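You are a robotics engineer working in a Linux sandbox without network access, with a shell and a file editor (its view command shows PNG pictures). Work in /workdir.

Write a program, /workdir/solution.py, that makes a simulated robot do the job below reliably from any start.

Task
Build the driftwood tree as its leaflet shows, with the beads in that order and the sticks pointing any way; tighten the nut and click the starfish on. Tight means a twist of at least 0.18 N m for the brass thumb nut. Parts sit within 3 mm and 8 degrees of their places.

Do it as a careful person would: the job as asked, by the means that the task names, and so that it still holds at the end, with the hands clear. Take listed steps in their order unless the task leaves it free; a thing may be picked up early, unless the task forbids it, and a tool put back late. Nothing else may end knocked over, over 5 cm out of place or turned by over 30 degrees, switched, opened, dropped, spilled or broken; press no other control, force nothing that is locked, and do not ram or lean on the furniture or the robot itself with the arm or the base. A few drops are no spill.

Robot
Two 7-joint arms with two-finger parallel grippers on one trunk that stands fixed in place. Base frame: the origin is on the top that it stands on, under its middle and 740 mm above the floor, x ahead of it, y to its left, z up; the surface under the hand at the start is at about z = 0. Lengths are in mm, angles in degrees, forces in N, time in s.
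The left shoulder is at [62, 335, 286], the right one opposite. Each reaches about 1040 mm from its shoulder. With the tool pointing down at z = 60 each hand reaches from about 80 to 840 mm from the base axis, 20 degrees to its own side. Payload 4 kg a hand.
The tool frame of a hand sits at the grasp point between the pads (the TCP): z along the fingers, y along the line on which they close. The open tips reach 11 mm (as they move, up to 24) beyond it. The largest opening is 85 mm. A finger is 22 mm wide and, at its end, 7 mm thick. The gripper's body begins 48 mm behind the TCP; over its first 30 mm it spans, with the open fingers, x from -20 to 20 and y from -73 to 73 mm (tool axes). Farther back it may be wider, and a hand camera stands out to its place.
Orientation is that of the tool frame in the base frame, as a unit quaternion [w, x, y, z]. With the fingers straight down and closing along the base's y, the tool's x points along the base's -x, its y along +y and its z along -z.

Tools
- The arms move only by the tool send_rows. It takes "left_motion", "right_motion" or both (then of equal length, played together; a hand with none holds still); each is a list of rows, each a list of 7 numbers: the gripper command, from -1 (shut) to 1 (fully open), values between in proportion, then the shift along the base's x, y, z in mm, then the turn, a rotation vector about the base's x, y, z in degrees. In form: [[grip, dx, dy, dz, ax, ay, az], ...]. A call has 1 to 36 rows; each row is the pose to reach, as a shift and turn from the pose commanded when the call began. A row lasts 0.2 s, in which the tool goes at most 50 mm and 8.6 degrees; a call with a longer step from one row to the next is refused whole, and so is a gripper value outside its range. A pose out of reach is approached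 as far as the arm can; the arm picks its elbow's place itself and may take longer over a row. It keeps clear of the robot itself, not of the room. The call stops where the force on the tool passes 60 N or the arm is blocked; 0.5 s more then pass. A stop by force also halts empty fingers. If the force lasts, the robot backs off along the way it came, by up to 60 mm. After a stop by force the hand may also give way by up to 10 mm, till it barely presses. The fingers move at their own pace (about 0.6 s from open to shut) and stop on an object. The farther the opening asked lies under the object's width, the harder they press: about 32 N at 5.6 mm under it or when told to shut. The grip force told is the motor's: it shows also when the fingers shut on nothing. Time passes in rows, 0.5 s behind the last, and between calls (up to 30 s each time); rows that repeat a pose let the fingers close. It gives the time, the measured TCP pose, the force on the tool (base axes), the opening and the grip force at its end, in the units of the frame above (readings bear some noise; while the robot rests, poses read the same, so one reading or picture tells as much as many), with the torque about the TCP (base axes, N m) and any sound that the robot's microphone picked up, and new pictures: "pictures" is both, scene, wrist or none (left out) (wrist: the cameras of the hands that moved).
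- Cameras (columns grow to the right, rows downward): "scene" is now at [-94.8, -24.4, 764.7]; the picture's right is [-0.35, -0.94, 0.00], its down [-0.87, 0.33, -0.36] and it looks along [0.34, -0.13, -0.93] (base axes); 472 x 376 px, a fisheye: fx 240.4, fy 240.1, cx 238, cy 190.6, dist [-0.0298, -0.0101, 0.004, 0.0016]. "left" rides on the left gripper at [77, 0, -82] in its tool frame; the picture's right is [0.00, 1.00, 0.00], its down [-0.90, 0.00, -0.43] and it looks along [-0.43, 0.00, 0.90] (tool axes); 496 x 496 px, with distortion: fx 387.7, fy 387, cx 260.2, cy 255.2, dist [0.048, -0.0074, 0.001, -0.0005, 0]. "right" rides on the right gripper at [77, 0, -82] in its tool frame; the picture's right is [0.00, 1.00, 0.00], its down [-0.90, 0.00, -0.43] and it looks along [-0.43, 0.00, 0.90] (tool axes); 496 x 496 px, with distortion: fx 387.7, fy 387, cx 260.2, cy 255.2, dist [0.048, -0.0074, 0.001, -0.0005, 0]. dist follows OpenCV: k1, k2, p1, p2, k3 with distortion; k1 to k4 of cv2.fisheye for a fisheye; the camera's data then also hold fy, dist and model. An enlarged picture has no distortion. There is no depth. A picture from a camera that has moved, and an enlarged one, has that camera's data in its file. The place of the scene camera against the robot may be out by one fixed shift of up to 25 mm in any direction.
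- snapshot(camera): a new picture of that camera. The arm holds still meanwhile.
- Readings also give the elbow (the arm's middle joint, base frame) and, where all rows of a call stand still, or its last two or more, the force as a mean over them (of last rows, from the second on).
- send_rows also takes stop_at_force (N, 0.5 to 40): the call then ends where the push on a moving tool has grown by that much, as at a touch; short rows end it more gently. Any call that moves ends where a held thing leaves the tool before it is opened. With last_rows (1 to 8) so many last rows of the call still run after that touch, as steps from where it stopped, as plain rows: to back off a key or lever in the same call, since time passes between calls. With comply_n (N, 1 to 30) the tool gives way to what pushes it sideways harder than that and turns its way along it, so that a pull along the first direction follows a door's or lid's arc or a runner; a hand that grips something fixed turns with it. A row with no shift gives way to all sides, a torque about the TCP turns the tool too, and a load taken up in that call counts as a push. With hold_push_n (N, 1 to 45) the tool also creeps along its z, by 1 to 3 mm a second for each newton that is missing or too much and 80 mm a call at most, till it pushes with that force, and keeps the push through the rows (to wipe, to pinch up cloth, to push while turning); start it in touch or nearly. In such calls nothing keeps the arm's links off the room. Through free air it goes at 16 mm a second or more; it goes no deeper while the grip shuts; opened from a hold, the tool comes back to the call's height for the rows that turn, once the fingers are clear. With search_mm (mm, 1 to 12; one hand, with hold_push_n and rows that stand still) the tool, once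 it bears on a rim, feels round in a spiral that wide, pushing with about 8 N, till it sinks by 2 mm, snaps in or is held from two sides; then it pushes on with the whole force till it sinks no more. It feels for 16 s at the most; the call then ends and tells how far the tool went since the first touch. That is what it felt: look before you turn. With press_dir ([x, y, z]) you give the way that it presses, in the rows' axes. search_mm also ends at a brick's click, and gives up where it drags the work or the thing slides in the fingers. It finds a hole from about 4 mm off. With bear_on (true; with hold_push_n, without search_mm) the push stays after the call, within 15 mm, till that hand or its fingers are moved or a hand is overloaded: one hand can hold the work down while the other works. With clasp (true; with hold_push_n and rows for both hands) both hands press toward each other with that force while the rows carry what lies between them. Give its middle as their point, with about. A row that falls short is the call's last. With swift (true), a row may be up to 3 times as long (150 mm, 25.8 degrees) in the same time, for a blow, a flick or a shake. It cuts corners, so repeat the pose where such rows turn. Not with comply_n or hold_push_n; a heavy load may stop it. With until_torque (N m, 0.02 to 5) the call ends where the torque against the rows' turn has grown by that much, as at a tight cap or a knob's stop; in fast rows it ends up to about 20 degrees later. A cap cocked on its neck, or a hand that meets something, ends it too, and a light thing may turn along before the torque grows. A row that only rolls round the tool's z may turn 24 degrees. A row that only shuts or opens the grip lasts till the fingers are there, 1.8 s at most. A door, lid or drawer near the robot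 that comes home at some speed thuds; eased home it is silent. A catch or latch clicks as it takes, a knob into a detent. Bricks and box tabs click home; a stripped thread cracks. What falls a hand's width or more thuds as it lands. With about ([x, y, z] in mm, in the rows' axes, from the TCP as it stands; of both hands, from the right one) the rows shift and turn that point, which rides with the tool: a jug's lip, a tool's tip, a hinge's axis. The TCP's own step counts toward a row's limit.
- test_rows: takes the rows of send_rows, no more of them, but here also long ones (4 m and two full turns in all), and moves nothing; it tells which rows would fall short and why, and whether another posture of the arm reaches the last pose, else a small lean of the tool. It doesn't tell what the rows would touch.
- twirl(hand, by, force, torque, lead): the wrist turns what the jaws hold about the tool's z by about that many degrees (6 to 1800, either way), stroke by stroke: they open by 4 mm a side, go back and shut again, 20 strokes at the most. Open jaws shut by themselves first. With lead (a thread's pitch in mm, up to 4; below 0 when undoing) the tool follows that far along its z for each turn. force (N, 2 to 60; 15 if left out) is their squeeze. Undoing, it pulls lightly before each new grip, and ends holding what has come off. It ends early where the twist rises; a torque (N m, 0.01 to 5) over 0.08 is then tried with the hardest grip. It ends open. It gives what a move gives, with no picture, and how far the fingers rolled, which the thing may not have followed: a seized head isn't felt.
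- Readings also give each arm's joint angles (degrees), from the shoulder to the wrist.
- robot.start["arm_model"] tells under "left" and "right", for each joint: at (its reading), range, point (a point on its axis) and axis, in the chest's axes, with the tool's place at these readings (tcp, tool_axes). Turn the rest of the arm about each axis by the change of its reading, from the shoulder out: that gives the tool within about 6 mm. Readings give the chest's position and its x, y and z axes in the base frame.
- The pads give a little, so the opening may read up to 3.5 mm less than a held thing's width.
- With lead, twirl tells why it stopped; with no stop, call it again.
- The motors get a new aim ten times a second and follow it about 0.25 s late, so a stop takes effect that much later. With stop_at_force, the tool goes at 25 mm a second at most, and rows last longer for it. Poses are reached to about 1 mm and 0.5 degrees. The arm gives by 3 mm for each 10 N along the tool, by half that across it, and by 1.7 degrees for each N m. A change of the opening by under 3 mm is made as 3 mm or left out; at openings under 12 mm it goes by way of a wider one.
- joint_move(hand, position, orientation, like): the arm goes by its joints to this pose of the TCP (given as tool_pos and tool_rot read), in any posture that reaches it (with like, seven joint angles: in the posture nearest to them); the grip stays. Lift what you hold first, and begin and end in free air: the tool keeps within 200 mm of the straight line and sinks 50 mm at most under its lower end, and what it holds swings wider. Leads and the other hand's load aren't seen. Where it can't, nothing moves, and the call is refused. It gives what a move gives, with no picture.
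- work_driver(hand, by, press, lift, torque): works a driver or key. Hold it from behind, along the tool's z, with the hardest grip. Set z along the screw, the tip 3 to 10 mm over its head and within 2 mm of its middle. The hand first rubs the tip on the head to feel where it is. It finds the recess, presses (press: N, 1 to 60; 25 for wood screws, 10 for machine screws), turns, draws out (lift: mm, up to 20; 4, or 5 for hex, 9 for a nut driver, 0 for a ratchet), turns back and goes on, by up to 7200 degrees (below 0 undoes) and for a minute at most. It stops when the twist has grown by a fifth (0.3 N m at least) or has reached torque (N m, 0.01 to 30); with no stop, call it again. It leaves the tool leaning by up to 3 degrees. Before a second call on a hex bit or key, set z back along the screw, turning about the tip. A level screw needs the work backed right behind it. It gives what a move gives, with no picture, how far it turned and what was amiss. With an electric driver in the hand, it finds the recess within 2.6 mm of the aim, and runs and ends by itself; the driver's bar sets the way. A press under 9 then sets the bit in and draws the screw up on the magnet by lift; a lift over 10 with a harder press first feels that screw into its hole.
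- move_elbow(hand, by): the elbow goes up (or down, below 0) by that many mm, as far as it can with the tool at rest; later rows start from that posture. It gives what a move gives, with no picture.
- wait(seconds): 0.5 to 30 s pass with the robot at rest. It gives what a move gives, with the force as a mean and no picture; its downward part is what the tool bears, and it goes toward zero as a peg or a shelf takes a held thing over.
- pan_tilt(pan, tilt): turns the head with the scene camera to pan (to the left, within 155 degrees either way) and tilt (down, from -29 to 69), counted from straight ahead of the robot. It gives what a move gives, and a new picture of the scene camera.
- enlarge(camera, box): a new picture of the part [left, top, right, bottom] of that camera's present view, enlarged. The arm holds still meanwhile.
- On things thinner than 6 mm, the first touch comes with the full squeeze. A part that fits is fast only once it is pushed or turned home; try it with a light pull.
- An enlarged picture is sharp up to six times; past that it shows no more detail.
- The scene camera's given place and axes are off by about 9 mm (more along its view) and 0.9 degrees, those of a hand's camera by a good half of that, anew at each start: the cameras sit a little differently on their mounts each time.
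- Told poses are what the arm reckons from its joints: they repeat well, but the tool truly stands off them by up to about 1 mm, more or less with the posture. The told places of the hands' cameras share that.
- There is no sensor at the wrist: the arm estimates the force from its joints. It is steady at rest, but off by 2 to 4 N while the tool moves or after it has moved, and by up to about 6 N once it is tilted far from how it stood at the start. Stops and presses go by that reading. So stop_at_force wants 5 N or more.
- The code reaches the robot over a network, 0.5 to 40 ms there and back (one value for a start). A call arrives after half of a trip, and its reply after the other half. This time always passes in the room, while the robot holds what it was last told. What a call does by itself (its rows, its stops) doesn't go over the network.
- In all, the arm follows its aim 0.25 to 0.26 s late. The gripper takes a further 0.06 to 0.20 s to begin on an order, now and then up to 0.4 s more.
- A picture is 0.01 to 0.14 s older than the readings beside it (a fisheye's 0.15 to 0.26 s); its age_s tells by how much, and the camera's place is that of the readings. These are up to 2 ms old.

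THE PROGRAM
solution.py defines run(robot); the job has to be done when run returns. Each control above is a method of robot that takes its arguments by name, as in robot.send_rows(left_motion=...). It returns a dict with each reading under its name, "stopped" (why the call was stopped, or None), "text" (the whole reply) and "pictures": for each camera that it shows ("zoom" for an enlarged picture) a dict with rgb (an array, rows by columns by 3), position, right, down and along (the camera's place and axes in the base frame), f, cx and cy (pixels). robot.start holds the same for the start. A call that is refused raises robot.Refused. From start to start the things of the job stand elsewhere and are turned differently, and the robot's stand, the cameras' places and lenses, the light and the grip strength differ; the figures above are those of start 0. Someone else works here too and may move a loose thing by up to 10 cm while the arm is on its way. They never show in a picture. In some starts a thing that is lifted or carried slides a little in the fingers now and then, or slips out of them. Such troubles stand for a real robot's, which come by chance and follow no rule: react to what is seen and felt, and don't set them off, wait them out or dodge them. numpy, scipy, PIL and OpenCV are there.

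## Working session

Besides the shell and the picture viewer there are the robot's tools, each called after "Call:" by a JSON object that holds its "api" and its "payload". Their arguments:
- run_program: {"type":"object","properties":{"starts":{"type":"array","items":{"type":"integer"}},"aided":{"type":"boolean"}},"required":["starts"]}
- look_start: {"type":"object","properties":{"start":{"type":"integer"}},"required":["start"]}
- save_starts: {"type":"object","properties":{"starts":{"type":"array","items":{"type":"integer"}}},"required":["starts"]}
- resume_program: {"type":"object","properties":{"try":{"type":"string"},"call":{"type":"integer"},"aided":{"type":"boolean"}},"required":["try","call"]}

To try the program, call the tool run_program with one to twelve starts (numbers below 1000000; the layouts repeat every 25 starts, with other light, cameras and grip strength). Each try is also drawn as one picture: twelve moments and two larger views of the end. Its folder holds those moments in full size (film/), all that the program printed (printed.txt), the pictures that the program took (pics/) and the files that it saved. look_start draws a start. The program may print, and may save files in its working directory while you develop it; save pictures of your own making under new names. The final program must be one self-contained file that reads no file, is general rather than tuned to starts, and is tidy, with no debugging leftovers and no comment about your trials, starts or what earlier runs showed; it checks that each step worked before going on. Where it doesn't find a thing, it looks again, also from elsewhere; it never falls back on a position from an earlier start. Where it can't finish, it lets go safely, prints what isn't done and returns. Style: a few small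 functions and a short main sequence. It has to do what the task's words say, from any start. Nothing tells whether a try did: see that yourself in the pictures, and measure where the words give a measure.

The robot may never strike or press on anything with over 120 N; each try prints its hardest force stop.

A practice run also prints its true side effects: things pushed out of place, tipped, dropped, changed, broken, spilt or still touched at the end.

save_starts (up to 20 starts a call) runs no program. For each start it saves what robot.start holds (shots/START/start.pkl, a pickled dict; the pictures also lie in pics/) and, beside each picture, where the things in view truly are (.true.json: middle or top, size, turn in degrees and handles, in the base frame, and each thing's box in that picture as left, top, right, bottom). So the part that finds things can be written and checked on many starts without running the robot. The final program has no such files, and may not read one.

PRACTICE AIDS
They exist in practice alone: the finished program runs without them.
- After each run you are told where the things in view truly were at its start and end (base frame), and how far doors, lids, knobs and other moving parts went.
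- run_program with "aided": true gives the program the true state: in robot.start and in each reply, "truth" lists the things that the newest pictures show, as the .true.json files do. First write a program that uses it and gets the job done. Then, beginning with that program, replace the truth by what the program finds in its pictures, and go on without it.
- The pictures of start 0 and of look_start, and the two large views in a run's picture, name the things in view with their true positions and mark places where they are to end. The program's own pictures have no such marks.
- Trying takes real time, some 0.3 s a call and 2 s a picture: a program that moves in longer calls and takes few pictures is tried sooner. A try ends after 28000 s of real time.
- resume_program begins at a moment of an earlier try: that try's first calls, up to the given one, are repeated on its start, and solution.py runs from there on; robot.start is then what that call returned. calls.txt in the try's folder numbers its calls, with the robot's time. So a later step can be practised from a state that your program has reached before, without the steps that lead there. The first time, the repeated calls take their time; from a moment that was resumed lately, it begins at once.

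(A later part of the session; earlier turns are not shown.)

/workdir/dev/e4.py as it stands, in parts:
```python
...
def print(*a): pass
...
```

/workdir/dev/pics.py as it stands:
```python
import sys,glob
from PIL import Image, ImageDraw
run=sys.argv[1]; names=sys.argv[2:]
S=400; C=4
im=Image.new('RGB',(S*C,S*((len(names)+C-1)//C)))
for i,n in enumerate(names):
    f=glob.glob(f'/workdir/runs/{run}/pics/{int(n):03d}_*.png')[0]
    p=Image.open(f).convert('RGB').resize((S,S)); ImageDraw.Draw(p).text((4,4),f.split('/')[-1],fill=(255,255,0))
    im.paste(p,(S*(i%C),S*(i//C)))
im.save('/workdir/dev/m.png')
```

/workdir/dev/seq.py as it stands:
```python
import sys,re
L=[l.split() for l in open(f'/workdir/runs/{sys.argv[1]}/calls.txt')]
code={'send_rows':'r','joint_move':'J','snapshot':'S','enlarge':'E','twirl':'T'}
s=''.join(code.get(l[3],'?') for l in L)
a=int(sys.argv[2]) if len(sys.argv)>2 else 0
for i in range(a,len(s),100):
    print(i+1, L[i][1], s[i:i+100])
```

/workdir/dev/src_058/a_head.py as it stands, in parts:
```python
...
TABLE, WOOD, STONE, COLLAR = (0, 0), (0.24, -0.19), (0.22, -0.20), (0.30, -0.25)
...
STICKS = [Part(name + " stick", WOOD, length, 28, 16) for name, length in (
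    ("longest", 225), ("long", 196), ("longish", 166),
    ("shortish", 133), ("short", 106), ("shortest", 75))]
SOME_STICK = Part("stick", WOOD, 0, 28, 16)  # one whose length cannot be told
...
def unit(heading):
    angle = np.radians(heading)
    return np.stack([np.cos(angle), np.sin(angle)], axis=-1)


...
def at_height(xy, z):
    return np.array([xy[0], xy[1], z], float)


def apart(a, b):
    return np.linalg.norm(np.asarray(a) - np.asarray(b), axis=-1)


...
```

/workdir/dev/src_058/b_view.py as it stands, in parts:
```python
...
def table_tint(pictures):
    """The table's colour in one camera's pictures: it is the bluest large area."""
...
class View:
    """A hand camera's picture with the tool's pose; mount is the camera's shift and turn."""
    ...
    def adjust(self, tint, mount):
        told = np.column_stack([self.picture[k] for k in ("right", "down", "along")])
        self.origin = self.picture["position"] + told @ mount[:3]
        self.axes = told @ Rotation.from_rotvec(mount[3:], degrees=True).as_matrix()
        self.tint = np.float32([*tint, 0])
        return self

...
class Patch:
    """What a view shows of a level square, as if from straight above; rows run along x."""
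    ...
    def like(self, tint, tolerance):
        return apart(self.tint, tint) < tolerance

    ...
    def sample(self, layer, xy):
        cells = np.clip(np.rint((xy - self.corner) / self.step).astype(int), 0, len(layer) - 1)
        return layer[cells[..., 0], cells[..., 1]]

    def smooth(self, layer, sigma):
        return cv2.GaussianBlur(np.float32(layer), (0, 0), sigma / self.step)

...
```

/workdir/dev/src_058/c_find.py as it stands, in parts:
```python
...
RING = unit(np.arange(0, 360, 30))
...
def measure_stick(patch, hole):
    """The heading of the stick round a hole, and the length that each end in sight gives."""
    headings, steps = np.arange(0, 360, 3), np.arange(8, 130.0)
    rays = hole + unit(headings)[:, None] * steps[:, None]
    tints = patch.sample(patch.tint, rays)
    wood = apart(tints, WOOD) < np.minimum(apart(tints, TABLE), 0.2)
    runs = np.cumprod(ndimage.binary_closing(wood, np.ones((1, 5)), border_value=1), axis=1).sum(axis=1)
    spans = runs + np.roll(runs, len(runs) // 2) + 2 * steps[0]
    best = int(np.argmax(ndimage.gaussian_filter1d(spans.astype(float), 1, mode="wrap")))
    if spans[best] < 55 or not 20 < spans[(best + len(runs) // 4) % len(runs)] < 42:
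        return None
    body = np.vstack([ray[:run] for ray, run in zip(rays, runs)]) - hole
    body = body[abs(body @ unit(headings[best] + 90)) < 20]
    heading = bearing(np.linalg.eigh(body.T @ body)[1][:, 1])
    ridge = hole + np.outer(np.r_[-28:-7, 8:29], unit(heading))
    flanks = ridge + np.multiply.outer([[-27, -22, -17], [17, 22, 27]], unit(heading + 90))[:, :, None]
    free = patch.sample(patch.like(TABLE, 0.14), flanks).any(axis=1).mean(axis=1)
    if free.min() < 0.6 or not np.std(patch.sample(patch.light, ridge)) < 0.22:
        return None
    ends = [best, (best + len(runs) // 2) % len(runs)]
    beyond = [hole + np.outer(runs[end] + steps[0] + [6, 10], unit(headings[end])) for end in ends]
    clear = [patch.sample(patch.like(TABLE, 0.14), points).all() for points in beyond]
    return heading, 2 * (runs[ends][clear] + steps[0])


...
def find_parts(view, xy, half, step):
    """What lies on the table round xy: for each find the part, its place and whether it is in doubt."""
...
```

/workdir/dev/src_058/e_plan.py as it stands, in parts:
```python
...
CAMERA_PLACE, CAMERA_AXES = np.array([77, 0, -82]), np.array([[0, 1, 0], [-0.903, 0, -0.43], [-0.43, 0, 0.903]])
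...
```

```bash
cd /workdir; python3 dev/seq.py 058_start907; echo; python3 dev/seq.py 058_start902; echo;  python3 dev/seq.py 058_start912
```

```text
1 1.2 rrJrJSJSJSJSJSrJJSJSJSJSJSJErErJErErJErErJJErErJErErJErErJrrSrSrrrrrJJJJJJJrEErrrrrrrEJJrrSrSrrrrrJJ
101 213.1 rEErrrrrrrEJrrSrSrrrrrJJJrEErrrrrrrEJrrSrSrrrrrJJrEErrrrrrrEJJrrSrSrrrrrJJJJrEErrrrrrrEJrrSrSrrrrrJJ
201 364.6 JrEErrrrrrrEJrrSrSrrrrrJJJJrrrrJrrSrSrrrrrJJJJJJJrEErrrrrrrEJrrSrSrrrrrJJrEErrrrrrrEJJrrSrSrrrrrJJJr
301 529.3 rrrJJrrSrSrrrrrJJrEErrrrrrrEJJrrSrSrrrrrJJJrEErrrrrrrEJJrrSrSrrrrrJrrrrJJrrSrSrrrrrJJrEErrrrrrrEJrrS
401 693.9 rSrrrrrJJrEErrrrrrrrEJrrErrTrTrTrTTrJJrrSrSrrrrrrrJSJSJSJSJSrJJSJSJSJSJSJJrrrrrrJrrSrSrrrrrrrrJSJSJS
501 1046.0 JSJSrJJSJSJSJSJSJrrrrrrrrJJSJSJSJSJSrJJSJSJSJSJSJJrrrrrrrrJSJSJSJSJSrJJSJSJSJSJSJrrrrrrrJrrrrrrrrJJS
601 1260.3 JSJSJSJSrJJSJSJSJSJSJJrrrrrrrrJSJSJSJSJSrJJSJSJSJSJSJrrrrrrrJrrrrrrrrJJSJSJSJSJSrJJSJSJSJSJSJJrrrrrr
701 1462.1 rrJSJSJSJSJSrJJSJSJSJSJSJrrrrrrrJrrrrrrrrJJSJSJSJSJSrJJSJSJSJSJSJJrrrrrrrrJSJSJSJSJSrJJSJSJSJSJSJrrr
801 1672.4 rrrrJrrrrrrrrJJSJSJSJSJSrJJSJSJSJSJSJJrrrrrrrrJSJSJSJSJSrJJSJSJSJSJSJrrrrrrrJrrrrrrrrJJSJSJSJSJSrJJS
901 1901.4 JSJSJSJSJJrrrrrrrrJSJSJSJSJSrJJSJSJSJSJSJrrrrrrrJrrrrrrrJJSJSJSJSJSrJJSJSJSJSJSJJrrrrrrrrJSJSJSJSJSr
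1001 2107.6 JJSJSJSJSJSJrrrrrrrJrrrrrrrJJSJSJSJSJSrJJSJSJSJSJSJJrrrrrrrrJSJSJSJSJSrJJSJSJSJSJSJrrrrrrrJrrrrrrrrJ
1101 2330.4 JSJSJSJSJSrJJSJSJSJSJSJJrrrrrrrJ

1 0.8 rrJrJSJSJSJSJSrJJSJSJSJSJSrJJSJSJSJSJSrJJSJSJSJSJSrJJSJSJSJSJSrJJSJSJSJSJSJErErJErErJErErJJErErJErEr
101 220.9 JErErJrrSrSrrrrrJJJrrrrJJrrSrSrrrrrJJJrEErrrrrrrEJrrSrSrrrrrJJJrEErrrrrrrEJrrSrSrrrrrJJJrEErrrrrrrEJ
201 390.3 rrSrSrrrrrJJrEErrrrrrrEJJrrSrSrrrrrJJJJrrrrJrrSrSrrrrrJJrEErrrrrrrEJJrrSrSrrrrrJJrEErrrrrrrEJJrrSrSr
301 546.7 rrJSJSJSJSJSrJJSJSJSJSJSrJJSJSJSJSJSrJJSJSJSJSJSrJJSJSJSJSJSrJJSJSJSJSJSJJrrSrrrJSJSJSJSJSrJJSJSJSJS
401 758.1 JSrJJSJSJSJSJSrJJSJSJSJSJSrJJSJSJSJSJSrJJSJSJSJSJSrJJrrrrrrrrrrrJSJSJSJSJSrJJSJSJSJSJSrJJSJSJSJSJSrJ
501 987.4 JSJSJSJSJSrJJSJSJSJSJSrJJSJSJSJSJSJJrrSrSrrrrrJJJJrrrrJrrSrSrrrrrJJJJJJJrEErrrrrrrEJJrrSrSrrrrrJJrEE
601 1171.1 rrrrrrrErrJJSJSJSJSJSrJJSJSJSJSJSrJJSJSJSJSJSrJJSJSJSJSJSrJJSJSJSJSJSrJJSJSJSJSJSJrEJJrrSrrrJSJSJSJS
701 1394.1 JSrJJSJSJSJSJSrJJSJSJSJSJSrJJSJSJSJSJSrJJSJSJSJSJSrJJSJSJSJSJSJrEJJrrSrrrJSJSJSJSJSrJJSJSJSJSJSrJJSJ
801 1622.5 SJSJSJSrJJSJSJSJSJSrJJSJSJSJSJSrJJSJSJSJSJSJJrErJrrrrrrrrrrrJSJSJSJSJSrJJSJSJSJSJSrJJSJSJSJSJSrJJSJS
901 1841.0 JSJSJSrJJSJSJSJSJSrJJSJSJSJSJSJJrEJrrSrrrJSJSJSJSJSrJJSJSJSJSJSrJJSJSJSJSJSrJJSJSJSJSJSrJJSJSJSJSJSr
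1001 2073.0 JJSJSJSJSJSJrErJrrrrrrrrrrrJJSJSJSJSJSrJJSJSJSJSJSrJJSJSJSJSJSrJJSJSJSJSJSrJJSJSJSJSJSrJJSJSJSJSJSJJ
1101 2308.5 rErrJSJSJSJSJSrJJSJSJSJSJSrJJSJSJSJSJSrJJSJSJSJSJSrJJSJSJSJSJSrJJSJSJSJSJSJrErJJrrrrrrJSJSJSJSJSrJJS
1201 2533.0 JSJSJSJSJJrrSrSrrrrrJJJrEErrrrrrrEJJrrSrSrrrrrJJrEErrrrrrrEJrrSrSrrrrrJJrrrrJJrrSrSrrrrrJrEErrrrrrrE
1301 2690.9 JJrrSrSrrrrrJJrEErrrrrrrrEJrrErrTrTrTrTTrJJrrSrSrrrrrJJJrErrrrrrrrJJrrrrrrrrrJ

1 0.8 rJrJSJSJSJSJSrJJSJSJSJSJSJErErJErErJErErJJErErJErErJJrrSrSrrrrrJJJrEErrrrrrrEJrrSrSrrrrrJJJJJrEErrrr
101 189.7 rrrEJrrSrSrrrrrJJJJJrrrrJrrSrSrrrrrJJJJJJJrEErrrrrrrEJrrSrSrrrrrJJJJJrEErrrrrrrEJrrSrSrrrrrJJJJJJJrE
201 373.9 ErrrrrrrEJrrSrSrrrrrJJJJJrEErrrrrrrEJJJrrJSJSJSJSJSrJJSJSJSJSJSJJJJrrJSJSJSJSJSrJJSJSJSJSJSrJrrrrrrr
301 571.2 rrrrJJSJSJSJSJSrJJSJSJSJSJSJrrSrSrrrrrJJJJJrrrrJrrSrSrrrrrJJrEErrrrrrrEJrrSrSrrrrrJrEErrrrrrrEJrrSrS
401 744.9 rrrrrJJJJJJrrrrJJrrSrSrrrrrJrEErrrrrrrEJJrrSrSrrrrrJJJJrEErrrrrrrEJJrrSrSrrrrrJrrrrJrrSrSrrrrrJJrEEr
501 908.2 rrrrrrEJJrrSrSrrrrrJJJrEErrrrrrrrrrEJrrErrTrTrTTrJrrSrSrrrrrJJJJJrrrrJrrSrSrrrrrJJrErrrrrrrrJrrrrrrr
601 1246.1 rrJ
```

View /workdir/runs/058_start907/film.png

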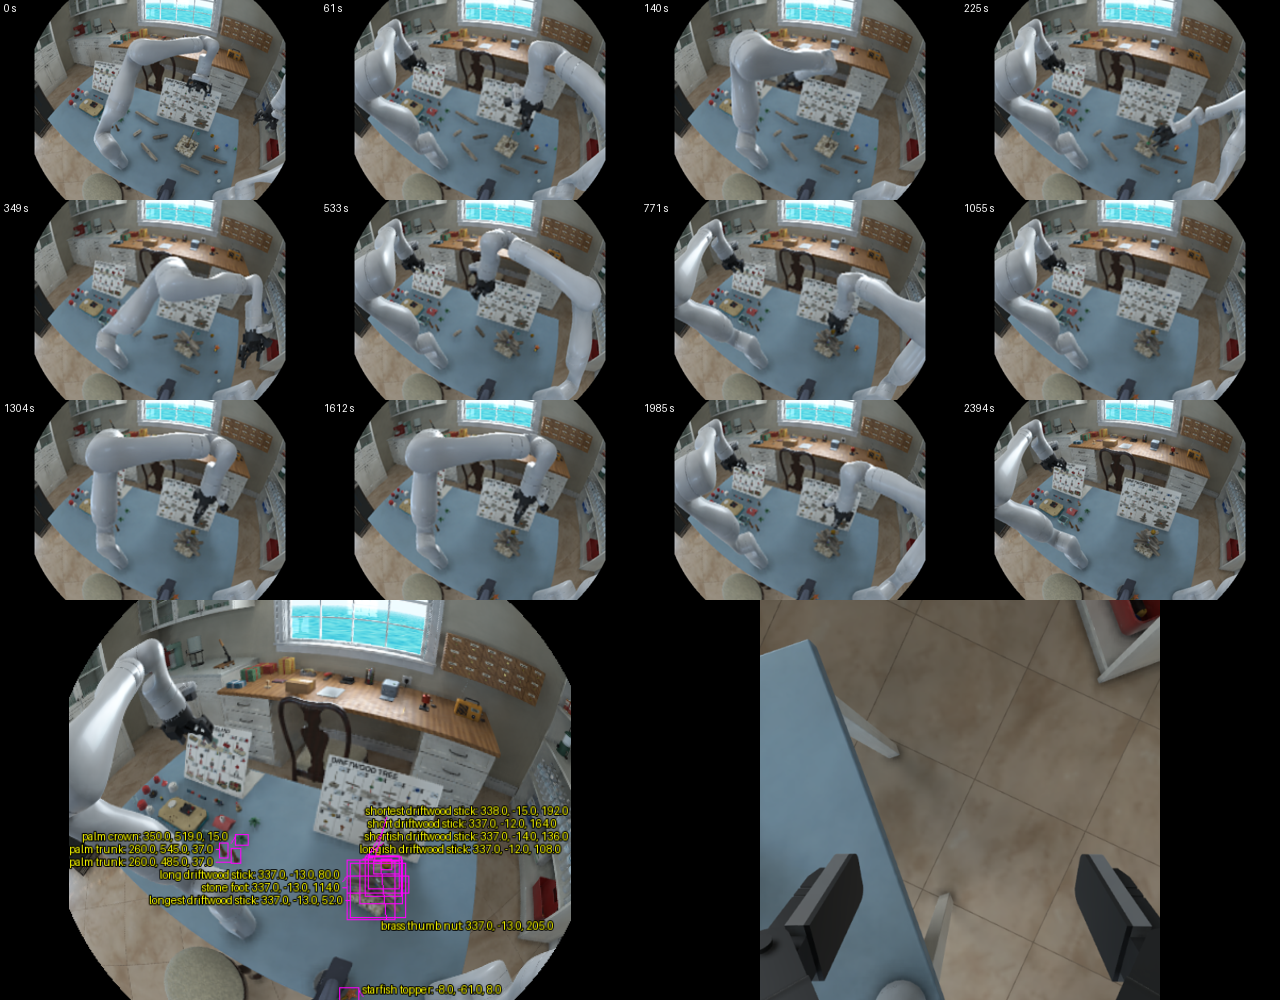

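View /workdir/runs/058_start902/film.png

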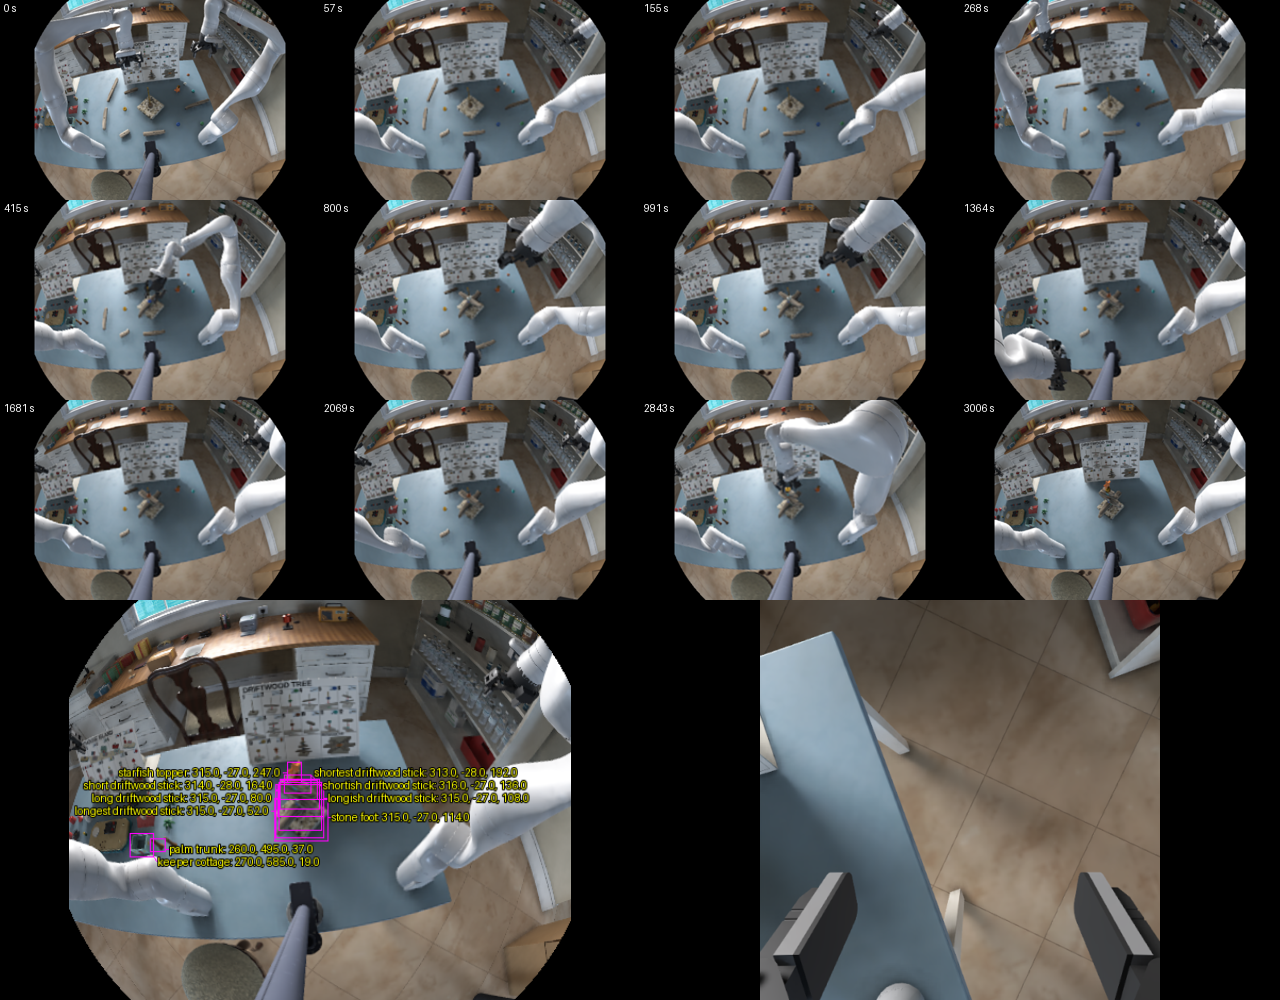

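```bash
cd /workdir; ls runs/058_start902/pics | grep png | sort -n | tr '\n' ' ' | sed 's/.png//g; s/_left/l/g; s/_right/r/g; s/_zoom/z/g' | cut -c1-2600; echo; echo; ls runs/058_start907/pics | grep png | sort -n | tr '\n' ' ' | sed 's/.png//g; s/_left/l/g; s/_right/r/g; s/_zoom/z/g' | cut -c300-1400
```

```text
000l 000r 000_scene 008l 010l 013l 015l 018l 023r 026r 028r 030r 033r 039l 042l 044l 047l 050l 055r 057r 060r 062r 065r 070l 073l 075l 077l 080l 084r 087r 089r 091r 094r 097z 099z 103z 105z 108z 110z 115z 118z 121z 124z 127z 129z 135l 137l 156r 159r 170z 171z 179z 184r 186r 197z 198z 206z 211r 213r 224z 225z 233z 237r 240r 249z 250z 259z 264l 266l 285l 287l 296z 297z 306z 311r 313r 323z 324z 332z 337l 340l 345l 347l 349l 351l 353l 358r 360r 362r 364r 366r 370l 372l 375l 377l 379l 383r 385r 387r 389r 391r 396l 398l 400l 402l 404l 408r 411r 413r 415r 417r 423l 428l 430l 432l 434l 436l 440r 442r 444r 446r 449r 453l 455l 457l 459l 461l 465r 468r 470r 472r 474r 478l 480l 482l 484l 486l 491r 493r 495r 497r 499r 516l 518l 520l 522l 524l 529r 531r 533r 535r 537r 541l 543l 545l 547l 549l 553r 556r 558r 560r 562r 566l 568l 570l 572l 574l 578r 580r 583r 585r 587r 592l 594l 612l 614l 628z 629z 637z 642r 645r 654z 655z 663z 668l 670l 672l 674l 676l 680r 682r 684r 687r 689r 693l 695l 697l 699l 701l 705r 707r 709r 711r 713r 718l 720l 722l 724l 726l 730r 732r 734r 736r 738r 741z 747l 752l 754l 756l 758l 760l 764r 766r 768r 770r 772r 776l 778l 780l 783l 785l 789r 791r 793r 795r 797r 801l 803l 805l 807l 809l 813r 815r 817r 820r 822r 825z 830l 835l 837l 839l 841l 843l 847r 850r 852r 854r 856r 860l 862l 864l 866l 868l 872r 874r 876r 878r 880r 884l 886l 888l 890l 893l 897r 899r 901r 903r 905r 909z 924l 927l 929l 931l 933l 937r 939r 941r 943r 945r 949l 951l 953l 955l 957l 961r 963r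 965r 967r 969r 973l 976l 978l 980l 982l 986r 988r 990r 992r 994r 998z 1002l 1007l 1009l 1011l 1013l 1016l 1020r 1022r 1024r 1026r 1028r 1032l 1034l 1036l 1038l 1040l 1044r 1046r 1048r 1050r 1052r 1056l 1058l 1060l 1062l 1065l 1069r 1071r 1073r 1075r 1077r 1080z 1096l 1098l 1100l 1102l 1104l 1108r 1110r 1113r 1115r 1117r 1121l 1123l 1125l 1127l 1129l 1133r 1135r 1137r 1139r 1141r 1145l 1147l 1149l 1151l 1153l 1157r 1159r 1161r 1163r 1165r 1170z 1174l 1176l 1178l 1180l 1182l 1186r 1188r 1190r 1192r 1194r 1198l 1200l 1202l 1204l 1206l 1210r 1212r 1214r 1216r 1218r 1222l 1225l 1227l 1229l 1231l 1235r 1237r 1239r 1241r 1243r 1246z 1257l 1259l 1261l 1263l 1265l 1269r 1271r 1273r 1275r 1277r 1283l 1285l 1295z 1296z 1304z 1309r 1311r 1320z 1321z 1329z 1333r 1335r 1351l 1353l 1361z 1362z 1370z 1376r 1378r 1387z 1388z 1397z 1401z 1418l 1420l 1430z 


 287z 288z 297z 301l 303l 313z 314z 322z 328r 330r 348l 350l 359z 360z 369z 374r 376r 387z 388z 396z 402l 404l 420r 422r 431z 432z 440z 444r 446r 456z 457z 466z 470z 489l 491l 501l 503l 505l 507l 509l 513r 515r 517r 519r 521r 534l 536l 546l 548l 550l 552l 554l 559r 561r 563r 565r 567r 579l 581l 583l 585l 587l 592r 594r 596r 598r 600r 612l 614l 616l 618l 621l 625r 627r 629r 631r 633r 654l 656l 658l 660l 662l 666r 668r 670r 672r 674r 687l 689l 691l 693l 695l 699r 701r 703r 705r 707r 728l 730l 732l 734l 736l 740r 742r 744r 746r 748r 761l 763l 765l 767l 769l 773r 775r 777r 779r 781r 802l 804l 806l 808l 810l 814r 816r 818r 820r 822r 835l 837l 839l 841l 843l 847r 849r 851r 853r 855r 876l 878l 880l 882l 884l 888r 890r 892r 894r 896r 908l 910l 912l 915l 917l 921r 923r 925r 927r 929r 949l 951l 953l 956l 958l 962r 964r 966r 968r 970r 982l 984l 986l 988l 990l 994r 996r 998r 1000r 1002r 1022l 1024l 1026l 1028l 1030l 1034r 1036r 1038r 1040r 1042r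 1054l 1057l 1059l 1061l 1063l 1067r 1069r 1071r 1073r 1075r 1094l 1096l 1098l 1100l 1102l 1106r 1109r 1111r 1113r 1115r 1127l 1129l 1131l 1133l 1135l 113
```

```bash
cd /workdir; python3 dev/pics.py 058_start902 13 340 347 423 518 747 830 927 1002 1098 1259 1285; cp dev/m.png dev/m_a.png; python3 dev/pics.py 058_start907 491 503 534 536 548 561 581 594 656 668 1096 1109
```

```text
(no output)
```

View /workdir/dev/m_a.png

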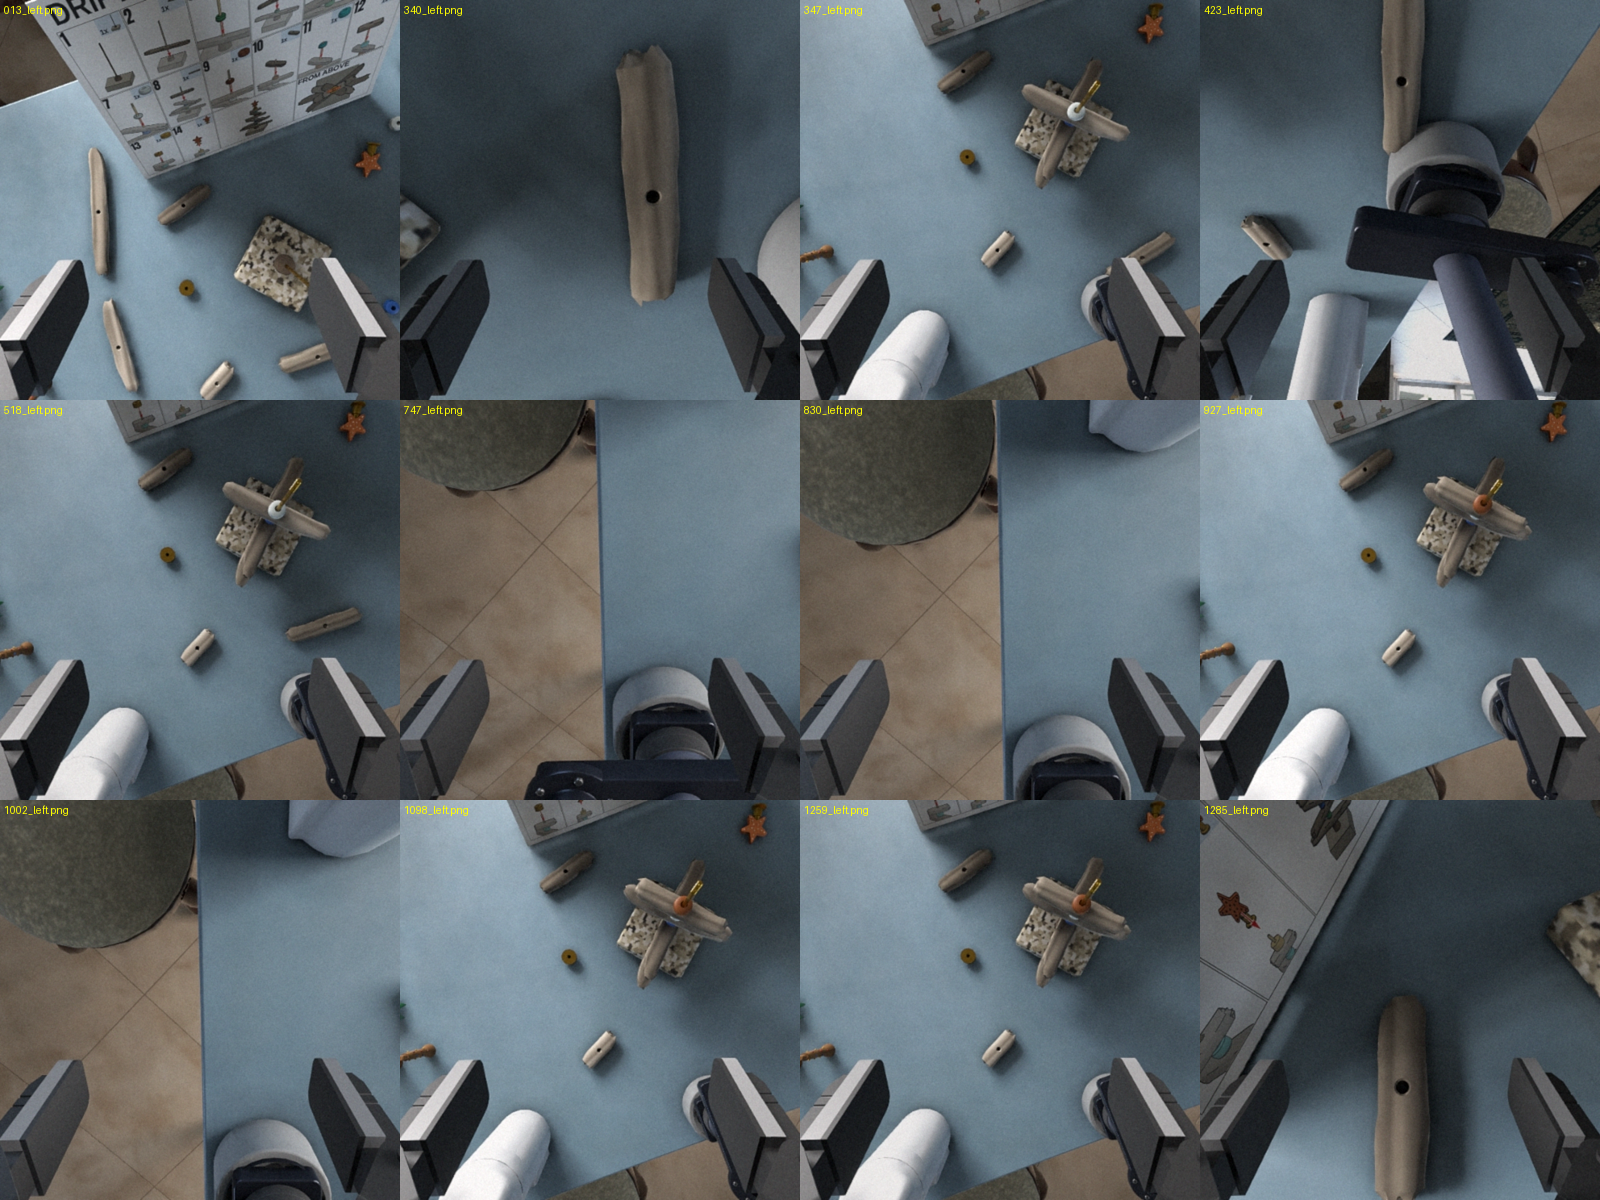

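View /workdir/dev/m.png

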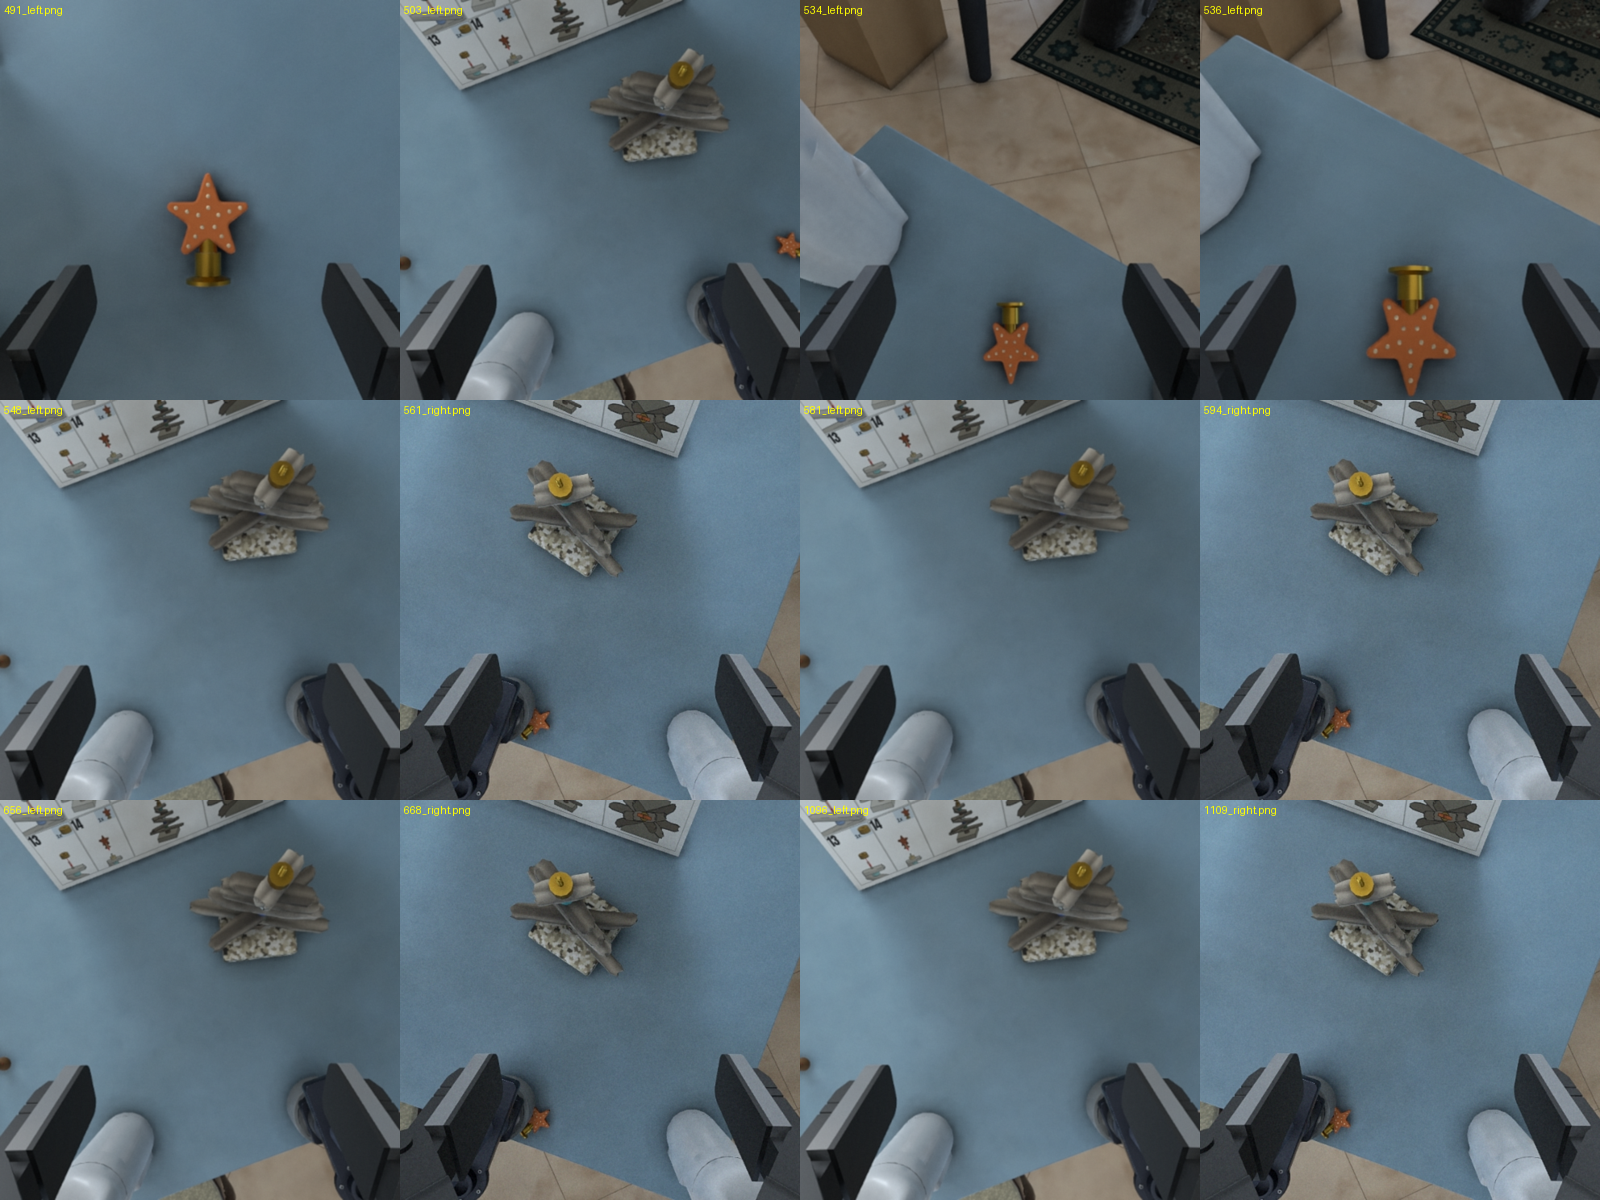

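```bash
cd /workdir; cat > dev/offl.py <<'E'
import sys,glob,json,numpy as np,importlib.util
from PIL import Image
src=''.join(open(f).read() for f in sorted(glob.glob('/workdir/dev/src/*.py')))
exec(compile(src,'sol','exec'))
np.set_printoptions(precision=2,suppress=True,linewidth=200)
def load(f,opening=85):
    p=json.load(open(f[:-4]+'.json')); p={k:np.array(v,float) if isinstance(v,list) else v for k,v in p.items()}
    p['rgb']=np.array(Image.open(f).convert('RGB'))
    cam=np.array([p[k] for k in ('right','down','along')])
    axes=cam.T@CAMERA_AXES
    return View(p,(p['position']-axes@CAMERA_PLACE,axes),opening)
def views_of(run,lo,hi):
    fs=sorted((int(f.split('/')[-1].split('_')[0]),f) for f in glob.glob(f'/workdir/runs/{run}/pics/*.png') if 'left' in f or 'right' in f)
    out=[]
    for side in ('left','right'):
        vs=[(n,load(f)) for n,f in fs if lo<=n<=hi and side in f]
        vs=[(n,v) for n,v in vs if v.origin[2]>500]
        if vs:
            t=table_tint([v.picture for _,v in vs]); out+=[(n,v.adjust(t,np.zeros(6))) for n,v in vs]
    return out
E
cat > dev/t_902.py <<'E'
exec(open('/workdir/dev/offl.py').read())
xy=np.array([468,98.])
for n,v in views_of('058_start902',1,95):
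    p=Patch(v,at_height(xy,12),140,1.25)
    if not p.sample(p.seen,xy): continue
    light=p.smooth(np.nan_to_num(p.light),1.2)
    rim=np.sort([ndimage.shift(light,-7.5*w/p.step,order=0) for w in RING],axis=0); c=rim[2]-light
    m=len(c)//2; sub=c[m-8:m+9,m-8:m+9]; cell=np.array(np.unravel_index(sub.argmax(),sub.shape))+m-8; hole=p.xy(cell)
    col=np.median(p.sample(p.colours,hole+7.5*RING),axis=0)
    good=(apart(p.sample(p.tint,hole+7.5*RING),col[:2])<0.08+0.2*np.hypot(*col[:2])).sum()
    ridge=hole+np.outer(np.r_[-28:-7,8:29],unit(107))
    fl=ridge+np.multiply.outer([[-27,-22,-17],[17,22,27]],unit(197))[:,:,None]
    print(n,v.origin.round(),'c %.2f'%sub.max(),hole,'col',col,'dW %.2f'%apart(col[:2],WOOD),good,'free',p.sample(p.like(TABLE,0.14),fl).any(axis=1).mean(axis=1),'std %.2f'%np.std(p.sample(p.light,ridge)),measure_stick(p,hole), np.nanmedian(p.sample(p.tint,fl)[:,1],axis=1).ravel())
E
python3 dev/t_902.py
```

```text
8 [263. 318. 556.] c 1.24 [476.75 103.  ] col [ 0.24 -0.19  4.26] dW 0.00 12 free [1. 1.] std 0.26 None [-0.01  0.01 -0.01  0.01]
10 [233. 108. 556.] c 1.44 [475.5  104.25] col [ 0.24 -0.2   4.24] dW 0.01 12 free [1. 1.] std 0.26 None [ 0.01  0.01 -0.02 -0.  ]
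13 [463.  58. 555.] c 1.21 [474.25 103.  ] col [ 0.25 -0.19  4.3 ] dW 0.01 12 free [1. 1.] std 0.27 None [ 0.   -0.   -0.01  0.01]
15 [463. 308. 556.] c 1.18 [476.75 103.  ] col [ 0.25 -0.19  4.19] dW 0.01 12 free [1. 1.] std 0.27 None [-0.01  0.01  0.    0.01]
39 [316. 386. 556.] c 1.50 [476.75 103.  ] col [ 0.24 -0.2   4.24] dW 0.01 12 free [1. 1.] std 0.26 None [-0.02  0.01 -0.01 -0.  ]
42 [287. 176. 555.] c 1.70 [475.5  104.25] col [ 0.25 -0.19  4.29] dW 0.01 12 free [1. 1.] std 0.25 None [-0.   -0.    0.01  0.01]
44 [518. 127. 555.] c 1.54 [474.25 103.  ] col [ 0.25 -0.19  4.07] dW 0.01 12 free [1. 1.] std 0.26 None [-0.    0.   -0.02  0.  ]
47 [517. 376. 556.] c 1.03 [476.75 103.  ] col [ 0.25 -0.2   4.25] dW 0.01 12 free [1. 1.] std 0.27 None [-0.    0.01  0.01  0.  ]
70 [279. 389. 556.] c 1.30 [478. 103.] col [ 0.25 -0.19  4.3 ] dW 0.01 12 free [1. 1.] std 0.27 None [-0.01  0.01 -0.03 -0.  ]
73 [249. 178. 556.] c 1.23 [475.5  104.25] col [ 0.25 -0.19  4.21] dW 0.01 12 free [1. 1.] std 0.24 None [-0.    0.01 -0.01  0.  ]
75 [480. 129. 555.] c 1.36 [474.25 103.  ] col [ 0.25 -0.19  4.23] dW 0.01 12 free [1. 1.] std 0.25 None [ 0.    0.   -0.01  0.01]
77 [479. 380. 556.] c 1.01 [476.75 103.  ] col [ 0.25 -0.19  4.2 ] dW 0.01 12 free [1. 1.] std 0.25 None [-0.03 -0.   -0.01 -0.  ]
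23 [ 262. -317.  556.] c 0.71 [464.25 100.5 ] col [ 0.25 -0.19  4.41] dW 0.01 12 free [0.   0.98] std nan None [  nan   nan  0.   -0.02]
26 [ 233. -107.  556.] c 0.70 [463.   101.75] col [ 0.25 -0.2   4.46] dW 0.01 12 free [1. 1.] std 0.24 None [ 0.02 -0.    0.02 -0.02]
28 [464. -57. 556.] c 0.66 [464.25 100.5 ] col [ 0.25 -0.19  4.42] dW 0.01 12 free [1. 1.] std 0.23 None [ 0.01 -0.   -0.   -0.  ]
57 [ 258. -150.  556.] c 0.70 [463.   101.75] col [ 0.25 -0.19  4.47] dW 0.01 12 free [1. 1.] std 0.22 None [ 0.01 -0.    0.01 -0.01]
60 [488. -99. 556.] c 0.95 [464.25 100.5 ] col [ 0.25 -0.19  4.44] dW 0.01 12 free [1. 1.] std 0.24 None [ 0.01  0.    0.   -0.01]
84 [ 316. -257.  556.] c 0.65 [464.25 100.5 ] col [ 0.25 -0.19  4.44] dW 0.01 12 free [1. 1.] std 0.25 None [ 0.01 -0.   -0.   -0.  ]
87 [287. -48. 556.] c 0.90 [463.   101.75] col [ 0.25 -0.2   4.45] dW 0.01 12 free [1. 1.] std 0.23 None [ 0.02 -0.    0.01 -0.02]
89 [518.   3. 556.] c 0.63 [465.5 100.5] col [ 0.25 -0.2   4.44] dW 0.02 12 free [1. 1.] std 0.27 None [0.01 0.   0.01 0.  ]
91 [ 517. -247.  556.] c 0.96 [464.25  99.25] col [ 0.25 -0.2   4.36] dW 0.01 12 free [0.69 0.64] std nan None [-0.  0.  0.  0.]/workdir/dev/t_902.py:13: RuntimeWarning: All-NaN slice encountered
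  print(n,v.origin.round(),'c %.2f'%sub.max(),hole,'col',col,'dW %.2f'%apart(col[:2],WOOD),good,'free',p.sample(p.like(TABLE,0.14),fl).any(axis=1).mean(axis=1),'std %.2f'%np.std(p.sample(p.light,ridge)),measure_stick(p,hole), np.nanmedian(p.sample(p.tint,fl)[:,1],axis=1).ravel())
```

```bash
cd /workdir; cat > dev/t_ridge.py <<'E'
exec(open('/workdir/dev/offl.py').read())
import pickle,os
from multiprocessing import Pool
from scipy.signal import detrend
s=open('/workdir/dev/src/c_find.py').read()
s=s.replace("    if free.min() < 0.6 or not np.std(patch.sample(patch.light, ridge)) < 0.22:\n","    L=patch.sample(patch.light, ridge); REC[:]=[np.std(L),np.std(L-np.polyval(np.polyfit(np.r_[-28:-7, 8:29],np.nan_to_num(L),1),np.r_[-28:-7, 8:29])),np.std(np.diff(L))]\n    if free.min() < 0.6 or not np.std(L)<9:\n")
REC=[0,0,0]; exec(s)
def one(run):
    vs=views_of(run,1,10**6); out=[]
    first=[(n,v) for n,v in vs if n<=34]; later=[x for x in vs if x[0]>34][::3][:14]
    for n,v in first+later:
        for part,place,doubt in find_parts(v,v.origin[:2],400,1.25):
            if part in STICKS or part is SOME_STICK: out.append((run,n,part.name,*place.xy,*REC))
    return out
runs=sorted(os.path.basename(d) for p in ('042','045','050','052','053','058') for d in glob.glob(f'/workdir/runs/{p}_*'))
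with Pool(4) as P: R=sum(P.map(one,runs),[])
pickle.dump(R,open('/tmp/ridge.pkl','wb'))
E
nproc; time python3 dev/t_ridge.py 2>&1 | tail -3; python3 - <<'E'
import pickle,numpy as np,collections
R=pickle.load(open('/tmp/ridge.pkl','rb')); by=collections.defaultdict(list)
for r in R: by[r[0]].append(r)
T=[];F=[]
for run,rs in by.items():
    xy=np.array([r[3:5] for r in rs])
    for r,p in zip(rs,xy):
        k=(np.linalg.norm(xy-p,axis=1)<20).sum(); (T if k>=3 else F).append(r)
a=np.array([r[5:] for r in T]); print(len(T),len(F)); print(np.percentile(a,[50,90,99,99.9,100],axis=0).round(3))
for r in sorted(F,key=lambda r:-r[5])[:45]: print(r[:3],np.round(r[3:5]),np.round(r[5:],2))
print()
for r in sorted(T,key=lambda r:-r[6])[:12]: print(r[:3],np.round(r[3:5]),np.round(r[5:],2))
E
```

```text
2
1969 89
[[0.042 0.018 0.018]
 [0.113 0.029 0.031]
 [0.278 0.048 0.05 ]
 [0.334 0.253 0.081]
 [0.617 0.353 0.116]]
('053_start810', 28, 'stick') [ 255. -346.] [0.3  0.29 0.11]
('045_start509', 73, 'stick') [280.  98.] [0.26 0.22 0.11]
('053_start806', 12, 'stick') [287. -49.] [0.25 0.12 0.06]
('045_start519', 13, 'stick') [231. -33.] [0.18 0.14 0.09]
('053_start810', 33, 'long stick') [ 133. -636.] [0.13 0.02 0.02]
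('045_start519', 23, 'long stick') [ 175. -353.] [0.13 0.01 0.02]
('050_start624', 231, 'short stick') [248. 305.] [0.13 0.1  0.11]
('045_start519', 30, 'long stick') [ 177. -352.] [0.12 0.01 0.02]
('050_start606', 10, 'longish stick') [129. 141.] [0.12 0.01 0.03]
('052_start711', 283, 'longish stick') [293. 173.] [0.12 0.02 0.03]
('050_start606', 26, 'longish stick') [129. 150.] [0.12 0.02 0.03]
('052_start721', 26, 'longish stick') [262. 122.] [0.12 0.02 0.03]
('052_start711', 270, 'longish stick') [294. 170.] [0.12 0.02 0.03]
('053_start801', 10, 'long stick') [ 263. -218.] [0.11 0.01 0.02]
('058_start902', 398, 'stick') [ 69. -72.] [0.11 0.03 0.03]
('045_start514', 26, 'long stick') [  54. -118.] [0.11 0.01 0.02]
('053_start823', 291, 'shortish stick') [483. 191.] [0.11 0.02 0.03]
('050_start606', 221, 'longish stick') [101. 227.] [0.11 0.02 0.02]
('052_start717', 32, 'long stick') [ 191. -585.] [0.11 0.03 0.02]
('050_start611', 267, 'longish stick') [303. 171.] [0.11 0.02 0.03]
('058_start917', 31, 'long stick') [ 188. -592.] [0.1  0.02 0.02]
('042_start417', 33, 'long stick') [ 198. -589.] [0.1  0.02 0.01]
('053_start823', 285, 'shortish stick') [485. 190.] [0.1  0.03 0.03]
('053_start803', 10, 'longish stick') [ 99. 154.] [0.1  0.02 0.02]
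('045_start510', 33, 'long stick') [ 142. -635.] [0.1  0.02 0.02]
('058_start914', 26, 'long stick') [  46. -124.] [0.1  0.02 0.01]
('042_start418', 376, 'shortest stick') [503. 338.] [0.1  0.03 0.04]
('045_start503', 10, 'longish stick') [ 95. 159.] [0.1  0.03 0.02]
('050_start617', 33, 'long stick') [ 184. -592.] [0.09 0.01 0.02]
('042_start417', 73, 'long stick') [ 197. -590.] [0.09 0.02 0.02]
('058_start905', 15, 'shortest stick') [200. 416.] [0.09 0.03 0.02]
('052_start712', 33, 'long stick') [ 151. -660.] [0.09 0.02 0.01]
('050_start623', 502, 'shortest stick') [480. 270.] [0.09 0.01 0.02]
('045_start512', 33, 'long stick') [ 158. -650.] [0.08 0.02 0.02]
('050_start612', 33, 'long stick') [ 154. -654.] [0.08 0.02 0.02]
('050_start605', 15, 'shortest stick') [207. 419.] [0.08 0.04 0.02]
('052_start705', 15, 'shortest stick') [210. 416.] [0.08 0.01 0.02]
('050_start623', 514, 'shortest stick') [483. 286.] [0.07 0.02 0.02]
('053_start810', 23, 'shortish stick') [ 138. -458.] [0.07 0.03 0.03]
('058_start912', 32, 'long stick') [ 150. -664.] [0.07 0.02 0.02]
('058_start905', 8, 'shortest stick') [201. 416.] [0.06 0.01 0.02]
('050_start605', 8, 'shortest stick') [207. 419.] [0.06 0.02 0.02]
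('053_start803', 266, 'shortest stick') [93. 36.] [0.06 0.03 0.03]
('042_start418', 370, 'shortest stick') [501. 336.] [0.06 0.03 0.03]
('045_start513', 188, 'long stick') [ 318. -122.] [0.06 0.03 0.04]

('058_start905', 13, 'longest stick') [390. 289.] [0.62 0.35 0.1 ]
('052_start724', 13, 'longest stick') [425. 245.] [0.32 0.3  0.12]
('042_start406', 146, 'short stick') [308.  68.] [0.33 0.25 0.07]
('045_start509', 30, 'long stick') [ 194. -228.] [0.27 0.23 0.07]
('042_start406', 28, 'shortest stick') [309.  67.] [0.33 0.23 0.06]
('042_start405', 18, 'shortest stick') [205. 414.] [0.31 0.18 0.08]
('045_start513', 18, 'shortest stick') [246. 418.] [0.35 0.17 0.06]
('050_start624', 231, 'stick') [267. 321.] [0.22 0.16 0.08]
('050_start624', 238, 'shortest stick') [268. 321.] [0.24 0.15 0.08]
('042_start420', 30, 'long stick') [ 267. -181.] [0.27 0.13 0.04]
('050_start624', 288, 'shortest stick') [268. 319.] [0.2  0.11 0.08]
('042_start402', 12, 'stick') [146. -23.] [0.31 0.1  0.05]
real	3m36.802s
user	6m40.275s
sys	0m22.211s
```

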